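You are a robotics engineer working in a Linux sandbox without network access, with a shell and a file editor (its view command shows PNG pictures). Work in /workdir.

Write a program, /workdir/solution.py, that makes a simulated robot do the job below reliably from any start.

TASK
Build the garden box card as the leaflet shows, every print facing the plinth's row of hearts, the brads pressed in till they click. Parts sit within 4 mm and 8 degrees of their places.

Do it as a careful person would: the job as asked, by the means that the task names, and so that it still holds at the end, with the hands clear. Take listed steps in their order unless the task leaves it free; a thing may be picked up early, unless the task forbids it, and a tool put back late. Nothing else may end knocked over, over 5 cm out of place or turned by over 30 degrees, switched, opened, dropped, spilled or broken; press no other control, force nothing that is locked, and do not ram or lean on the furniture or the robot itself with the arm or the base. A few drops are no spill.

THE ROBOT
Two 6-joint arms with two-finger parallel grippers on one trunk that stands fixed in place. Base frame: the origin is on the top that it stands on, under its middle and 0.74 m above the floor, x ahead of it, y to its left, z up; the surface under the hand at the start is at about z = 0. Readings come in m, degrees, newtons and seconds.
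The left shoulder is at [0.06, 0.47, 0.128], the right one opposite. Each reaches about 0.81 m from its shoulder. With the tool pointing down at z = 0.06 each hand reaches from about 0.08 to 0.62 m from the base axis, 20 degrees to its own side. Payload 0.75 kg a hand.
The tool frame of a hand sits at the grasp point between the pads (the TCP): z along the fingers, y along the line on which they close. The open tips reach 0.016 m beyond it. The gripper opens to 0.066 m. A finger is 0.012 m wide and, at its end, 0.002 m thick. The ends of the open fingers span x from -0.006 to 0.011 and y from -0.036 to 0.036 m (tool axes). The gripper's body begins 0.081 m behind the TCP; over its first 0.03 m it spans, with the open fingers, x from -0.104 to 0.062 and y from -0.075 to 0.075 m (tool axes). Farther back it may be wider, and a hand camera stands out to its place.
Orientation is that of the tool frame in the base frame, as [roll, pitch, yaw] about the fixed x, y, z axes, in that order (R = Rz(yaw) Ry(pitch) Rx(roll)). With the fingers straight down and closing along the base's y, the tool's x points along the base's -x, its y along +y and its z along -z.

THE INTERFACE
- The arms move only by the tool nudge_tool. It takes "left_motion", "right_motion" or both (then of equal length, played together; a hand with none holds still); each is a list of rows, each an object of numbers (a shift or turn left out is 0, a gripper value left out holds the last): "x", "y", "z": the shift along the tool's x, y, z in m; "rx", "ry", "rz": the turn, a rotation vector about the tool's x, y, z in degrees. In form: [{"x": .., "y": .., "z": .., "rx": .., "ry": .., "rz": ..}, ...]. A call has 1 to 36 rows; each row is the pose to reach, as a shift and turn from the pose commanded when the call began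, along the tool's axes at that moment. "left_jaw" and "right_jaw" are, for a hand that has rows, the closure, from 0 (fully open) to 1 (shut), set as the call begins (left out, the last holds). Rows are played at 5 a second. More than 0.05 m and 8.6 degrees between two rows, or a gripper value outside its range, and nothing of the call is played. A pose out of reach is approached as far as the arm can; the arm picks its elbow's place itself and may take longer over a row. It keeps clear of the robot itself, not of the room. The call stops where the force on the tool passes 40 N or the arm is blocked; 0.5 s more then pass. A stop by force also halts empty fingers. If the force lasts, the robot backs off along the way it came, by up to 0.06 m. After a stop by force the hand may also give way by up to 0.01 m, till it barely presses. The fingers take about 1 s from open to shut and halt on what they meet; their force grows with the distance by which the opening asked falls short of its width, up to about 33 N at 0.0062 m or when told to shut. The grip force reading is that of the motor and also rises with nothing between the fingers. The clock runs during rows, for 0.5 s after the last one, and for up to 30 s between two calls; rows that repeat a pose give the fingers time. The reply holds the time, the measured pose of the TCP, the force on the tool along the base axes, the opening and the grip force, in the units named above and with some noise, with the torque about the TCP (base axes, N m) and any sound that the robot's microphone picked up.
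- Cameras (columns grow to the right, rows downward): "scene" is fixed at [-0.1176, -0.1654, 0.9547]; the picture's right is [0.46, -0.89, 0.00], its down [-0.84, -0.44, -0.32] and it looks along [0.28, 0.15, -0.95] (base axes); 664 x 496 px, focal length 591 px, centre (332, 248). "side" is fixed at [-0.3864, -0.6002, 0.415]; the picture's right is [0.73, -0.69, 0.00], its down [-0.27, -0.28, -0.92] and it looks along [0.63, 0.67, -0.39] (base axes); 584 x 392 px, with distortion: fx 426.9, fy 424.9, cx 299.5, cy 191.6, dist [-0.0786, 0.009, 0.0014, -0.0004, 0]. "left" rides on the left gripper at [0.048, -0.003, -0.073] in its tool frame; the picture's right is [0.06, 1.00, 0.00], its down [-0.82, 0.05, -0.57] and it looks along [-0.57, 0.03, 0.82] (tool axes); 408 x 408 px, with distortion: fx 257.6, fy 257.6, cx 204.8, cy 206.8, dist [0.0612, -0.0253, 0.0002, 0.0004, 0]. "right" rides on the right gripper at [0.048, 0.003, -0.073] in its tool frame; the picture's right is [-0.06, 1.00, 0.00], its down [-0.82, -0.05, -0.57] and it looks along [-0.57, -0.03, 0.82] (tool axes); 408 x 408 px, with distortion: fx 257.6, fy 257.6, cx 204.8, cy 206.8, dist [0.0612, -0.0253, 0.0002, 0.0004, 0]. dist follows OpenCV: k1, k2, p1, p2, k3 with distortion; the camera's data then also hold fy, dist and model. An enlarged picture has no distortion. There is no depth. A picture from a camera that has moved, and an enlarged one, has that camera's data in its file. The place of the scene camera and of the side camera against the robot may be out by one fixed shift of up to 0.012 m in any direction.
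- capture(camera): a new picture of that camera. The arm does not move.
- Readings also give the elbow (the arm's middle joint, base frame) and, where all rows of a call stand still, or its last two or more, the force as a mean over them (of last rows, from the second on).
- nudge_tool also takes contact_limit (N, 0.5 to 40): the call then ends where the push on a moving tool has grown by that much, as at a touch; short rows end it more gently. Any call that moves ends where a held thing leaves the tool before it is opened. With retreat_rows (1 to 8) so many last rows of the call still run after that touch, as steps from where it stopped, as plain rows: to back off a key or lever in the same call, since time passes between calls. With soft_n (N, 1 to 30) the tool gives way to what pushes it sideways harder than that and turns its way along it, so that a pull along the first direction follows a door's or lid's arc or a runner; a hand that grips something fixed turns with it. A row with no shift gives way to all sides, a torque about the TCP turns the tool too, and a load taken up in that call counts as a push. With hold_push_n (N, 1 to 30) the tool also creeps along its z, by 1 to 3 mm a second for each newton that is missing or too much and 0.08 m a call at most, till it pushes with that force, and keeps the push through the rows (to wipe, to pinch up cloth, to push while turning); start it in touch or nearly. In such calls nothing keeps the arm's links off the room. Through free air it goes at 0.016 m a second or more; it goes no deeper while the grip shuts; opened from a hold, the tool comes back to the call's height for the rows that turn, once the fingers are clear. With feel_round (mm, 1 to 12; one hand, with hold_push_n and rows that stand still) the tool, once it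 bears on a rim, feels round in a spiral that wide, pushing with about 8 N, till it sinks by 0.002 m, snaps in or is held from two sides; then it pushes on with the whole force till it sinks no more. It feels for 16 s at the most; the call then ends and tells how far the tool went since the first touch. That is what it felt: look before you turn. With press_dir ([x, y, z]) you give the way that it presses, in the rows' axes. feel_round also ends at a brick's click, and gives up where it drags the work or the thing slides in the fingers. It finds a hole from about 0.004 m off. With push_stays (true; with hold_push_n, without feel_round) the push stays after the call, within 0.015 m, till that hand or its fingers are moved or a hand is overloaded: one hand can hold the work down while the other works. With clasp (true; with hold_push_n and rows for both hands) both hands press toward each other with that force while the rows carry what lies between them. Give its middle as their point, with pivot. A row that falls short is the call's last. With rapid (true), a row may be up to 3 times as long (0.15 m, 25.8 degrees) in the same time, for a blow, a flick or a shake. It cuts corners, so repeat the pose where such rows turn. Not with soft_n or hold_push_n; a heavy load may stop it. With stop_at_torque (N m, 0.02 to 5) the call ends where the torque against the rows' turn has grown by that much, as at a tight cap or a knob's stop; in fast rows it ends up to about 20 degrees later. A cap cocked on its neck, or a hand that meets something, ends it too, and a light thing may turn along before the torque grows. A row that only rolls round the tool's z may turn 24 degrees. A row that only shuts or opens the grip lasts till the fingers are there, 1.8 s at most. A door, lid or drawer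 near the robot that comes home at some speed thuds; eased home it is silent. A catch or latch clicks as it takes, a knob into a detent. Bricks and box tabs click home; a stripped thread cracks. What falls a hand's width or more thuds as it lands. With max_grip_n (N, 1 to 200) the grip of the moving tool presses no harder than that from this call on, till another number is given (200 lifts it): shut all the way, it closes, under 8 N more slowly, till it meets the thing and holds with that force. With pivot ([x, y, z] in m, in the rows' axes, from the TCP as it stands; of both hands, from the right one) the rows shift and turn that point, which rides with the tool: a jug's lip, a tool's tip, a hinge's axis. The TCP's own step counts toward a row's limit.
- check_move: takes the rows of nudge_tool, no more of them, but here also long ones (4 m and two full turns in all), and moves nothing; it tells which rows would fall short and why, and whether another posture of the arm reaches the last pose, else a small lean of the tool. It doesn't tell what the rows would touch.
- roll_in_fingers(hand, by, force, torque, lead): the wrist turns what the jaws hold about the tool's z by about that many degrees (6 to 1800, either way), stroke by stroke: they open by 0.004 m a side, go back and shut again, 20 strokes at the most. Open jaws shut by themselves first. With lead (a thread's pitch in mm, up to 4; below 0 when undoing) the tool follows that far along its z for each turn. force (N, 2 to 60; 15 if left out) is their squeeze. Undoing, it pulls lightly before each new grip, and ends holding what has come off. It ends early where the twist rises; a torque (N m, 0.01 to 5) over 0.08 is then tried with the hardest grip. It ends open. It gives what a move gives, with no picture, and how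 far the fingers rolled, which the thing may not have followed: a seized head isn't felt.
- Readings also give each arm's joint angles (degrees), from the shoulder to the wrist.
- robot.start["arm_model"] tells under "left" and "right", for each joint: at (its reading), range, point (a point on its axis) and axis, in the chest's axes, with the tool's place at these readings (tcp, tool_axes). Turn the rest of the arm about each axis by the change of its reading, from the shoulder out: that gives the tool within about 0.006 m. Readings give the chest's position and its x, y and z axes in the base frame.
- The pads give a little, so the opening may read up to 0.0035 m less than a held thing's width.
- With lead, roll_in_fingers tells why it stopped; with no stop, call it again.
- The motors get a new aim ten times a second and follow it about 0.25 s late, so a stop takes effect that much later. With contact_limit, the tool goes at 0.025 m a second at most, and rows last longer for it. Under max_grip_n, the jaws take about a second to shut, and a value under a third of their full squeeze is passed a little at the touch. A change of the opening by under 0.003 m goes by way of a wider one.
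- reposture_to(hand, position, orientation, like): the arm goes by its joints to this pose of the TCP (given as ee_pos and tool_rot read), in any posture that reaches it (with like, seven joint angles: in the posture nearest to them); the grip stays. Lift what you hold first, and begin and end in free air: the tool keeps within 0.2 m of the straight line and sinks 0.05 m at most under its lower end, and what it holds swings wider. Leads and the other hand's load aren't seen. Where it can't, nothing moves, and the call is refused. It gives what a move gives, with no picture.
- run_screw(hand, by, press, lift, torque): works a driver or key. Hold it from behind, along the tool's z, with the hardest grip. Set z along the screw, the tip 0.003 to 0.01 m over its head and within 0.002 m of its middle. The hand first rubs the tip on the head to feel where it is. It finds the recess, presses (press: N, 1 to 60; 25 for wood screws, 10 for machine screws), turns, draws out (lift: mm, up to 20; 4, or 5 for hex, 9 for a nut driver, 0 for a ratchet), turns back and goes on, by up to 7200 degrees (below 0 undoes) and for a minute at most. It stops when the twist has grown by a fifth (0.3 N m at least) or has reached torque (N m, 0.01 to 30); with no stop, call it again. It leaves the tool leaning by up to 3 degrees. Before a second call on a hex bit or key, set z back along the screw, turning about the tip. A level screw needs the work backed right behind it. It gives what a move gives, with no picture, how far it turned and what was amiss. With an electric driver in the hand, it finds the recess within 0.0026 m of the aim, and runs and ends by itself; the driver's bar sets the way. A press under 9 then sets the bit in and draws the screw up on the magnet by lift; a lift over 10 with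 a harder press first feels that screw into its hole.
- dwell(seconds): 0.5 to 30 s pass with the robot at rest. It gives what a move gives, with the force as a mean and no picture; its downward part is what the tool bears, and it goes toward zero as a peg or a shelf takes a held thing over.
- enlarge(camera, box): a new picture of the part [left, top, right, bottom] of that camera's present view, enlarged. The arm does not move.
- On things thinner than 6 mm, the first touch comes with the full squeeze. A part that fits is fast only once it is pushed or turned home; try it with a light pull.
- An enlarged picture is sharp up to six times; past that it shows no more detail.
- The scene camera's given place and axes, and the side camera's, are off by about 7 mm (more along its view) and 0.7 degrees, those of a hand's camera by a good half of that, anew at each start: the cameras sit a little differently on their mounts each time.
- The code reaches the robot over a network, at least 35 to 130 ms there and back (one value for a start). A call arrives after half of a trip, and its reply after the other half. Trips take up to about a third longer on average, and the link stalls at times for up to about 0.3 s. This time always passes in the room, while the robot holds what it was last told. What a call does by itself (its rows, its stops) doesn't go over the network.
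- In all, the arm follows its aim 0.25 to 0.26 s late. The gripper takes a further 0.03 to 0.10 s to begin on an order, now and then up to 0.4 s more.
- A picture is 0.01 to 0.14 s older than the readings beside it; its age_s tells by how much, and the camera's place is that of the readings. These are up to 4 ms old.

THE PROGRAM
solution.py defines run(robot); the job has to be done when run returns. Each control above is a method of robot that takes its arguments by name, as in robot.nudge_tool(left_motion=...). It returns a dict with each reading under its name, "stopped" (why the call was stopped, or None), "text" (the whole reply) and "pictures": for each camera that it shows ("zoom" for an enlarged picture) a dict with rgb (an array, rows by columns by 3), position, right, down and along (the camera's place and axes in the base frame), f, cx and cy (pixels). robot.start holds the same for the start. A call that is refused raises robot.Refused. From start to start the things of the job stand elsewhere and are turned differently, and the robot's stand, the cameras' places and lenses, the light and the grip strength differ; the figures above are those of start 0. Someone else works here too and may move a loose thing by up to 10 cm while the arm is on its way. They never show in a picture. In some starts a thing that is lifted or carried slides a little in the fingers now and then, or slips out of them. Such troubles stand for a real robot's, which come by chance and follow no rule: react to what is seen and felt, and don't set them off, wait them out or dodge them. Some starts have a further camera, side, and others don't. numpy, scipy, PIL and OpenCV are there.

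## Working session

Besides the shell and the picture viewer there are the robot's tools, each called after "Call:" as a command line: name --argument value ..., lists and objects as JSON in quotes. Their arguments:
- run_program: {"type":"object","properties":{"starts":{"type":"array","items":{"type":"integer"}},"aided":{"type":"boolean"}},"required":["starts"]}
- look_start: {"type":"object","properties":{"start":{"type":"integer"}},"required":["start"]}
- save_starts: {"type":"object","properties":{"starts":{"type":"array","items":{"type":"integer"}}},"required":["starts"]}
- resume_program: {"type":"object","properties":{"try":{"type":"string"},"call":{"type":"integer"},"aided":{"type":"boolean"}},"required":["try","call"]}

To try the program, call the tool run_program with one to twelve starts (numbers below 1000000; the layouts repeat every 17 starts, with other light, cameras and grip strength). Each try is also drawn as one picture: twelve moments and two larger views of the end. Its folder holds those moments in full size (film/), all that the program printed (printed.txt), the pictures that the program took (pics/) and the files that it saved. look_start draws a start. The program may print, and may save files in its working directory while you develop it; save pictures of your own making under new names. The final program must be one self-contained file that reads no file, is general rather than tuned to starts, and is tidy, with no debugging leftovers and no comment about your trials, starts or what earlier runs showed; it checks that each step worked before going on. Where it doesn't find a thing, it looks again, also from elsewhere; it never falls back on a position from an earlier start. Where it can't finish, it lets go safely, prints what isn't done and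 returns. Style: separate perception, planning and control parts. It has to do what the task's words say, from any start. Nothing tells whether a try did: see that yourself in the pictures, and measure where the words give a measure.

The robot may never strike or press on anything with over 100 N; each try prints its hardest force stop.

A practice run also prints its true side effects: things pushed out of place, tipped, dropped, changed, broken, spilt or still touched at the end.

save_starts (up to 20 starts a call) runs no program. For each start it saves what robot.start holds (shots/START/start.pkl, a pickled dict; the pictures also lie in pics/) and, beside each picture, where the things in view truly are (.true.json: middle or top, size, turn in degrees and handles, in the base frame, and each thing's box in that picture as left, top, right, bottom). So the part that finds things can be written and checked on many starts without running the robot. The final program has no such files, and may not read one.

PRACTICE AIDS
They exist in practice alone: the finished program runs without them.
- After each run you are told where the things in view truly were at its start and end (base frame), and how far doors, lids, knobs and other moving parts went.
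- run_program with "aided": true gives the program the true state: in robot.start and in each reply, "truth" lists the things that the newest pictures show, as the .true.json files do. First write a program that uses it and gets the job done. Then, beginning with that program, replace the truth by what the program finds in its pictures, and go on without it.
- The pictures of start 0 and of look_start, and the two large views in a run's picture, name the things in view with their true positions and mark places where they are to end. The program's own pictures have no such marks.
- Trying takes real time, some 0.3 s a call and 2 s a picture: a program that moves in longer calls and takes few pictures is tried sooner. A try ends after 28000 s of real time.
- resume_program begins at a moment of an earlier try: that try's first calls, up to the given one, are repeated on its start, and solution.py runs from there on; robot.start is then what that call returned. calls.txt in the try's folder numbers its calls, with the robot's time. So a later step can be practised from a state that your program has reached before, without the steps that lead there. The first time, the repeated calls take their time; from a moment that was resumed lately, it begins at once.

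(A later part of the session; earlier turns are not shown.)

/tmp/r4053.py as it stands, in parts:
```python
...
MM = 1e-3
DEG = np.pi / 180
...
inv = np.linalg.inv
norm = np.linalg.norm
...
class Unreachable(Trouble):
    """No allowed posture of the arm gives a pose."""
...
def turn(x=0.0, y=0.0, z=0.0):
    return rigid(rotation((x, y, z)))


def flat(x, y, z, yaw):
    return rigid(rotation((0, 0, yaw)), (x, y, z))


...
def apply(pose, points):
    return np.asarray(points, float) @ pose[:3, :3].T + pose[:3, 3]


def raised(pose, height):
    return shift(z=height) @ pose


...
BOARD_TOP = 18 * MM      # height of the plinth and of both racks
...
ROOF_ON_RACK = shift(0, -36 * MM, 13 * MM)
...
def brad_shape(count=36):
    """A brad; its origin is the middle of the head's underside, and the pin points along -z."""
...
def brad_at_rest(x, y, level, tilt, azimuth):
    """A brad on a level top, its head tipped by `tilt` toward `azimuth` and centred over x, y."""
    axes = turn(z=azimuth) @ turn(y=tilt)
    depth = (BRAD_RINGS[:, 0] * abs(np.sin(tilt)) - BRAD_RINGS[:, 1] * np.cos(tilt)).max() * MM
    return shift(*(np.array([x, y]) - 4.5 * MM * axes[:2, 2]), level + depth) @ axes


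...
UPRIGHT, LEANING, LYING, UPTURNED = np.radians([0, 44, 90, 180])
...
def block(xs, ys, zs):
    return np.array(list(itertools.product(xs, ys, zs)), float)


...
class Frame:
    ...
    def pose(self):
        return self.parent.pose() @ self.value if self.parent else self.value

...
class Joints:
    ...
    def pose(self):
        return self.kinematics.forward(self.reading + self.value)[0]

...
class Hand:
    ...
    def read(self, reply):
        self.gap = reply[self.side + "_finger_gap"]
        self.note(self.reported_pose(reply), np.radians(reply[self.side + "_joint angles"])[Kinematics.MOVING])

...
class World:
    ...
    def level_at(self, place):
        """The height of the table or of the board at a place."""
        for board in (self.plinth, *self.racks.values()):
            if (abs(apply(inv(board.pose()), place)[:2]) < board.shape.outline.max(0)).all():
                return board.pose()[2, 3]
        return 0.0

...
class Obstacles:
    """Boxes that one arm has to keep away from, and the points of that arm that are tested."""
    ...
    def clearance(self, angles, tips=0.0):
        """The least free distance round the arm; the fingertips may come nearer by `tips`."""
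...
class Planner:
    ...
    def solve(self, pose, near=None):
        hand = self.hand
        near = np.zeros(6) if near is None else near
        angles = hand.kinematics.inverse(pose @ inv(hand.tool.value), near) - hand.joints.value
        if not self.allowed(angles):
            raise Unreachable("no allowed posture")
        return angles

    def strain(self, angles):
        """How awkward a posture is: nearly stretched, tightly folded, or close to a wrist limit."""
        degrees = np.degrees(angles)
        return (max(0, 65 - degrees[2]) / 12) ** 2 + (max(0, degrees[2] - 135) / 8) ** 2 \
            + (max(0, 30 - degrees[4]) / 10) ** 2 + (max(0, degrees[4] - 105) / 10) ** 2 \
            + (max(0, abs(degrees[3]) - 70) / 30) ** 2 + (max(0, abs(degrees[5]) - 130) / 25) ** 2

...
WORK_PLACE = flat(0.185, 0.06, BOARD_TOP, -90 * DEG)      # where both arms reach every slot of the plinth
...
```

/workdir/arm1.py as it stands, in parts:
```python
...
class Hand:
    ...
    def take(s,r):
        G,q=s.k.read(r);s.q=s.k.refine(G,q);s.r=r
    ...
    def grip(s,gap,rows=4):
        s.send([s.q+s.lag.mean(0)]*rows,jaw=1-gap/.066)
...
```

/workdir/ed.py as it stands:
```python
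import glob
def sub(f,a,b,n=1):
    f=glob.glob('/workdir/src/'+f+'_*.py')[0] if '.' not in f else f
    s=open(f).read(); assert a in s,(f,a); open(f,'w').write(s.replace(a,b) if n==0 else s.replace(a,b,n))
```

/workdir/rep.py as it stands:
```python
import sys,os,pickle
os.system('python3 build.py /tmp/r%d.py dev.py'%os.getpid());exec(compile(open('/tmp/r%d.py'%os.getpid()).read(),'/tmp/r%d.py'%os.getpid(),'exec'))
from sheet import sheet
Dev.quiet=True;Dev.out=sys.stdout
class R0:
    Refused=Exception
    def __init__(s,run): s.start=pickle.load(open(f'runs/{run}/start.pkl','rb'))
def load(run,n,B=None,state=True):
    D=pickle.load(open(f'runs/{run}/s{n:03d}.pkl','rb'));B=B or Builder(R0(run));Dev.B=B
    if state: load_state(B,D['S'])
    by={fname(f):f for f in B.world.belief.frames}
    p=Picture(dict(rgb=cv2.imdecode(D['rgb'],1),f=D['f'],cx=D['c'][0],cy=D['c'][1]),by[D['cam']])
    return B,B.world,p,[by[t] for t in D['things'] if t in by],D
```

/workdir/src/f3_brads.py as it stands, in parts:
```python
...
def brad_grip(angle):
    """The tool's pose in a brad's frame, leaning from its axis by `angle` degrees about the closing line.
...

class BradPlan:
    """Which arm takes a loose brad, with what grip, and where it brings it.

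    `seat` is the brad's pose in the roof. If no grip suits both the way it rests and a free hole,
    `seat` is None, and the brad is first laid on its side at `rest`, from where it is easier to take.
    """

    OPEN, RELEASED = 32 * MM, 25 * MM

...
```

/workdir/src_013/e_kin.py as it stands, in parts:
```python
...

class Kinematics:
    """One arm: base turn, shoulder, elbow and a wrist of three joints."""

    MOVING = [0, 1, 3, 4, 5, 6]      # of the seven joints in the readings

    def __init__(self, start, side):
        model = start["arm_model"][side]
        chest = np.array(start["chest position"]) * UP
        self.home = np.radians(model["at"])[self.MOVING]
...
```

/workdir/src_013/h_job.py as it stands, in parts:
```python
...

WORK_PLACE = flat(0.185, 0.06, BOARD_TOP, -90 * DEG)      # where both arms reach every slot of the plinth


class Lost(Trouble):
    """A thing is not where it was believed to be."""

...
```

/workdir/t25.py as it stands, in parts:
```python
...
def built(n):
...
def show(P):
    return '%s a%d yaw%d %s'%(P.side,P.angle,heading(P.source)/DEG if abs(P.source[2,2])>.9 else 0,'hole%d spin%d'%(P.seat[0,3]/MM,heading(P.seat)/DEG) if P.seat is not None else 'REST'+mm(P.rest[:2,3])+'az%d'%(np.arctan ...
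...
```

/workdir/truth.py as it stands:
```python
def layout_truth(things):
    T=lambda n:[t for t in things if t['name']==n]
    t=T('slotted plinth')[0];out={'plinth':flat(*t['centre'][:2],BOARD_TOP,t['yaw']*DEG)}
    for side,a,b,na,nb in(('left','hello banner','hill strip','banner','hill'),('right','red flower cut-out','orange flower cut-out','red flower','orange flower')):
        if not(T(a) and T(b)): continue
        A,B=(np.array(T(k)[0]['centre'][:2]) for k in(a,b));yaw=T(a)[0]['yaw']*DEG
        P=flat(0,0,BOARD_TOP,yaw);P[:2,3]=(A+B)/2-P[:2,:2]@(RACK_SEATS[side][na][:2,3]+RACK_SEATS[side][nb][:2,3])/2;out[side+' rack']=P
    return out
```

```bash
cd /workdir && python3 - <<'E'
s=open('src/f3_brads.py').read()
s=s[:s.index('class BradPlan:')]+'''def cheapest(options, further):
    """The best of (cost, option) pairs once `further(option)` is added, which is asked only where it can matter."""
    best = np.inf, None
    for cost, option in sorted(options, key=lambda pair: pair[0]):
        if cost + 0.5 > best[0]:
            break
        best = min(best, (cost + further(option), option), key=lambda pair: pair[0])
    return best


class BradPlan:
    """Which arm takes a loose brad, with what grip, and where it brings it.

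    `seat` is the brad's pose in the roof. If no grip suits both the way it rests and one of the
    holes, `seat` is None, and the brad is first set down at `rest`, where it is easier to take.
    """

    OPEN, RELEASED = 31 * MM, 25 * MM
    STEEPEST = 55        # degrees between hand and brad with which it can still be put into the roof

    def __init__(self, planners, brad, holes):
        self.world, self.holes, self.seats = planners[0].world, holes, {}
        self.obstacles = {planner: Obstacles(self.world, planner.hand, self.OPEN, [brad], alone=True)
                          for planner in planners}
        self.seat = self.rest = None
        pick = self.direct(brad.pose())[1]
        if pick:
            self.seat = self.best_seat(*pick[:2])[1]
        else:
            pick, self.rest = self.indirect(brad.pose())
        planner, self.angle, self.source = pick
        self.side, self.grip = planner.hand.side, brad_grip(self.angle)

    def cost(self, planner, angle, pose):
        """How awkward it is to come down on a brad at this pose with that grip."""
        try:
            postures = [planner.solve(raised(pose @ brad_grip(angle), height)) for height in (0, 0.035)]
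        except Unreachable:
            return np.inf
        room = min(self.obstacles[planner].clearance(angles, 6 * MM) for angles in postures) / MM
        return np.inf if room < 3 else np.mean([planner.strain(angles) for angles in postures]) + max(0, 7 - room) / 2

    @staticmethod
    def turned(pose):
        """The brad's pose, turned about its axis so that its y is level, with its lean in degrees."""
        axis = pose[:3, 2]
        yaws = np.arange(24) * 15 * DEG if abs(axis[2]) > 0.95 else np.arctan2(axis[1], axis[0]) + np.array([0, np.pi])
        for yaw in yaws:
            lean = np.arctan2(axis[0] * np.cos(yaw) + axis[1] * np.sin(yaw), axis[2])
            yield flat(*pose[:3, 3], yaw) @ turn(y=lean), 5 * round(lean / DEG / 5)

    def picks(self, pose):
        """The ways of taking a brad, as (planner, grip angle, the brad's pose for that grip) with a cost."""
        return [((tilt / 40) ** 2, (planner, (tilt - lean + 180) % 360 - 180, source)) for planner, (source, lean), tilt
                in itertools.product(self.obstacles, self.turned(pose), (-45, -35, -20, -10, 0, 10, 20, 35, 45))]

    def best_seat(self, planner, angle):
        if (planner, angle) not in self.seats:
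            seats = [(0, flat(x, 0, 0, spin * DEG)) for x in self.holes for spin in range(0, 360, 20)]
            self.seats[planner, angle] = cheapest(
                seats, lambda seat: self.cost(planner, angle, self.world.roof.pose() @ seat))
        return self.seats[planner, angle]

    def direct(self, pose):
        def further(pick):
            cost = self.cost(*pick)
            return cost if cost == np.inf else cost + self.best_seat(*pick[:2])[0]

        return cheapest([(cost + (pick[1] / 35) ** 2, pick) for cost, pick in self.picks(pose)
                         if self.holes and abs(pick[1]) <= self.STEEPEST], further)

    def indirect(self, pose):
        rated = sorted(((cost + self.cost(*pick), pick) for cost, pick in self.picks(pose)), key=lambda pair: -pair[0])
        picks = {pick[:2]: (cost, pick) for cost, pick in rated if cost < np.inf}.values()
        options = []
        for (x, y, level), (penalty, lean), yaw, (cost, pick) in itertools.product(
                self.free_places(), ((0, 0), (0.5, 44), (0.5, -44), (3, 90), (3, -90), (4, 100), (4, -100)),
                np.arange(12) * 30 * DEG, picks):
            tilt = (pick[1] + lean + 180) % 360 - 180
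            if abs(tilt) <= 46:
                way = norm(pose[:2, 3] - (x, y))
                options.append((cost + penalty + (tilt / 40) ** 2 + 2 * way, (pick, (x, y, level, lean * DEG, yaw))))

        def further(option):
            pick, rest = option[0], brad_at_rest(*option[1])
            cost = self.cost(*pick[:2], rest)
            onward = cost < np.inf and self.holes and abs(rest[2, 2]) < 0.95
            return cost + min(self.direct(rest)[0] / 2, 4) if onward else cost

        best = cheapest(options, further)[1]
        if best is None:
            raise Unreachable("a brad lies where it cannot be taken")
        return best[0], brad_at_rest(*best[1])

    def free_places(self):
        """Level places away from the plinth that have room for a brad, as x, y and height."""
        world = self.world
        around = 24 * MM * np.array([(1, 1, 0), (1, -1, 0), (-1, 1, 0), (-1, -1, 0)])
        for place in block(np.arange(0.05, 0.36, 0.05), np.arange(-0.36, 0.3, 0.045), [0]):
            levels = [world.level_at(corner) for corner in place + around]
            props = abs(apply(inv(world.racks["right"].pose() @ ROOF_ON_RACK), place)[:2]) < (0.07, 0.05)
            if np.ptp(levels) < 2 * MM and norm(place[:2] - WORK_PLACE[:2, 3]) > WORK_RADIUS + 0.02 and not props.all() \\
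                    and all(norm(place[:2] - spot[:2]) > 0.045 for spot in world.spots):
                yield place[0], place[1], levels[0]
'''
open('src/f3_brads.py','w').write(s)
from ed import sub
sub('h','''WORK_PLACE = flat(0.185, 0.06, BOARD_TOP, -90 * DEG)      # where both arms reach every slot of the plinth


''','')
sub('e','''class Kinematics:''','''WORK_PLACE = flat(0.185, 0.06, BOARD_TOP, -90 * DEG)      # where both arms reach every slot of the plinth
WORK_RADIUS = 0.135                                       # nearer to it, the built card bars the way to a brad


class Kinematics:''')
sub('e','''======


WORK''','''======

WORK''')
E
cat > t26.py <<'E'
exec(open('t25.py').read().split("if __name__")[0])
B,W,sp=built(3);b=W.brads[0];b.shape=brad_shape();P=[a.plan for a in B.arms.values()]
for xy in((.09,-.13),(.3,-.2),(.19,-.4),(-.03,-.28),(.0,.13)):
  for tilt,az in((0,0),(180,0),(90,0),(90,90),(90,180),(90,270)):
    b.value=brad_at_rest(*xy,0,tilt*DEG,az*DEG);out=[];t=time.time()
    for k in range(4):
        try: p=BradPlan(P,b,[.045])
        except Unreachable: out.append('FAIL');break
        out.append(show(p)+(' lean%d'%np.degrees(np.arccos(p.rest[2,2])) if p.seat is None else ''))
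        if p.seat is not None: break
        b.value=p.rest
        if p.rest[2,2]<-.1: b.value=brad_at_rest(*p.rest[:2,3],W.level_at(p.rest[:3,3]),LYING,np.arctan2(p.rest[1,2],p.rest[0,2]))
    print(xy,tilt,az,' | '.join(out),round(time.time()-t,1),flush=True)
E
timeout 550 python3 t26.py
```

```text
(0.09, -0.13) 0 0 right a0 yaw0 hole45 spin0 0.0
(0.09, -0.13) 180 0 right a-135 yaw-165 REST[45.5 -225.0]az0 lean90 | right a-45 yaw0 hole45 spin80 18.8
(0.09, -0.13) 90 0 right a-55 yaw0 hole45 spin140 0.1
(0.09, -0.13) 90 90 left a-55 yaw0 hole45 spin40 0.1
(0.09, -0.13) 90 180 right a-55 yaw0 hole45 spin140 0.1
(0.09, -0.13) 90 270 right a-70 yaw0 REST[96.9 -135.0]az0 lean44 | right a-25 yaw0 hole45 spin80 0.2
(0.3, -0.2) 0 0 right a0 yaw105 hole45 spin0 0.1
(0.3, -0.2) 180 0 right a-135 yaw120 REST[247.8 -221.1]az-59 lean90 | right a-45 yaw0 hole45 spin80 14.5
(0.3, -0.2) 90 0 right a-80 yaw0 REST[251.6 -227.7]az119 lean44 | right a-25 yaw0 hole45 spin80 1.1
(0.3, -0.2) 90 90 right a90 yaw0 REST[251.6 -227.7]az120 lean44 | right a-25 yaw0 hole45 spin80 0.5
(0.3, -0.2) 90 180 right a-55 yaw0 hole45 spin140 0.1
(0.3, -0.2) 90 270 right a-55 yaw0 hole45 spin140 0.1
(0.19, -0.4) 0 0 right a-20 yaw-135 hole45 spin80 0.4
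(0.19, -0.4) 180 0 right a-145 yaw-105 REST[247.8 -266.2]az-59 lean100 | right a-45 yaw0 hole45 spin80 4.1
(0.19, -0.4) 90 0 right a70 yaw0 REST[248.4 -312.3]az-60 lean44 | right a-25 yaw0 hole45 spin80 1.1
(0.19, -0.4) 90 90 right a55 yaw0 hole45 spin20 0.1
(0.19, -0.4) 90 180 right a-110 yaw0 REST[247.8 -266.1]az-59 lean90 | right a-45 yaw0 hole45 spin80 15.7
(0.19, -0.4) 90 270 right a-110 yaw0 REST[247.8 -266.1]az-59 lean90 | right a-45 yaw0 hole45 spin80 22.3
(-0.03, -0.28) 0 0 right a-10 yaw-90 hole45 spin80 0.7
(-0.03, -0.28) 180 0 right a-135 yaw15 REST[45.5 -225.0]az0 lean90 | right a-45 yaw0 hole45 spin80 25.6
(-0.03, -0.28) 90 0 right a-90 yaw0 REST[46.9 -225.0]az0 lean44 | right a-25 yaw0 hole45 spin80 1.0
(-0.03, -0.28) 90 90 right a45 yaw0 hole45 spin0 0.1
(-0.03, -0.28) 90 180 right a45 yaw0 hole45 spin0 0.1
(-0.03, -0.28) 90 270 right a-90 yaw0 REST[46.9 -225.0]az0 lean44 | right a-25 yaw0 hole45 spin80 1.1
(0.0, 0.13) 0 0 left a0 yaw0 hole45 spin59 0.1
(0.0, 0.13) 180 0 left a-135 yaw-45 REST[45.5 225.0]az0 lean90 | left a-45 yaw0 hole45 spin0 17.6
(0.0, 0.13) 90 0 left a-55 yaw0 hole45 spin40 0.1
(0.0, 0.13) 90 90 left a-70 yaw0 REST[46.9 225.0]az0 lean44 | left a-25 yaw0 hole45 spin40 0.8
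(0.0, 0.13) 90 180 left a-45 yaw0 hole45 spin0 0.1
(0.0, 0.13) 90 270 left a100 yaw0 REST[54.5 225.0]az180 lean90 | left a45 yaw0 hole45 spin100 13.6
```

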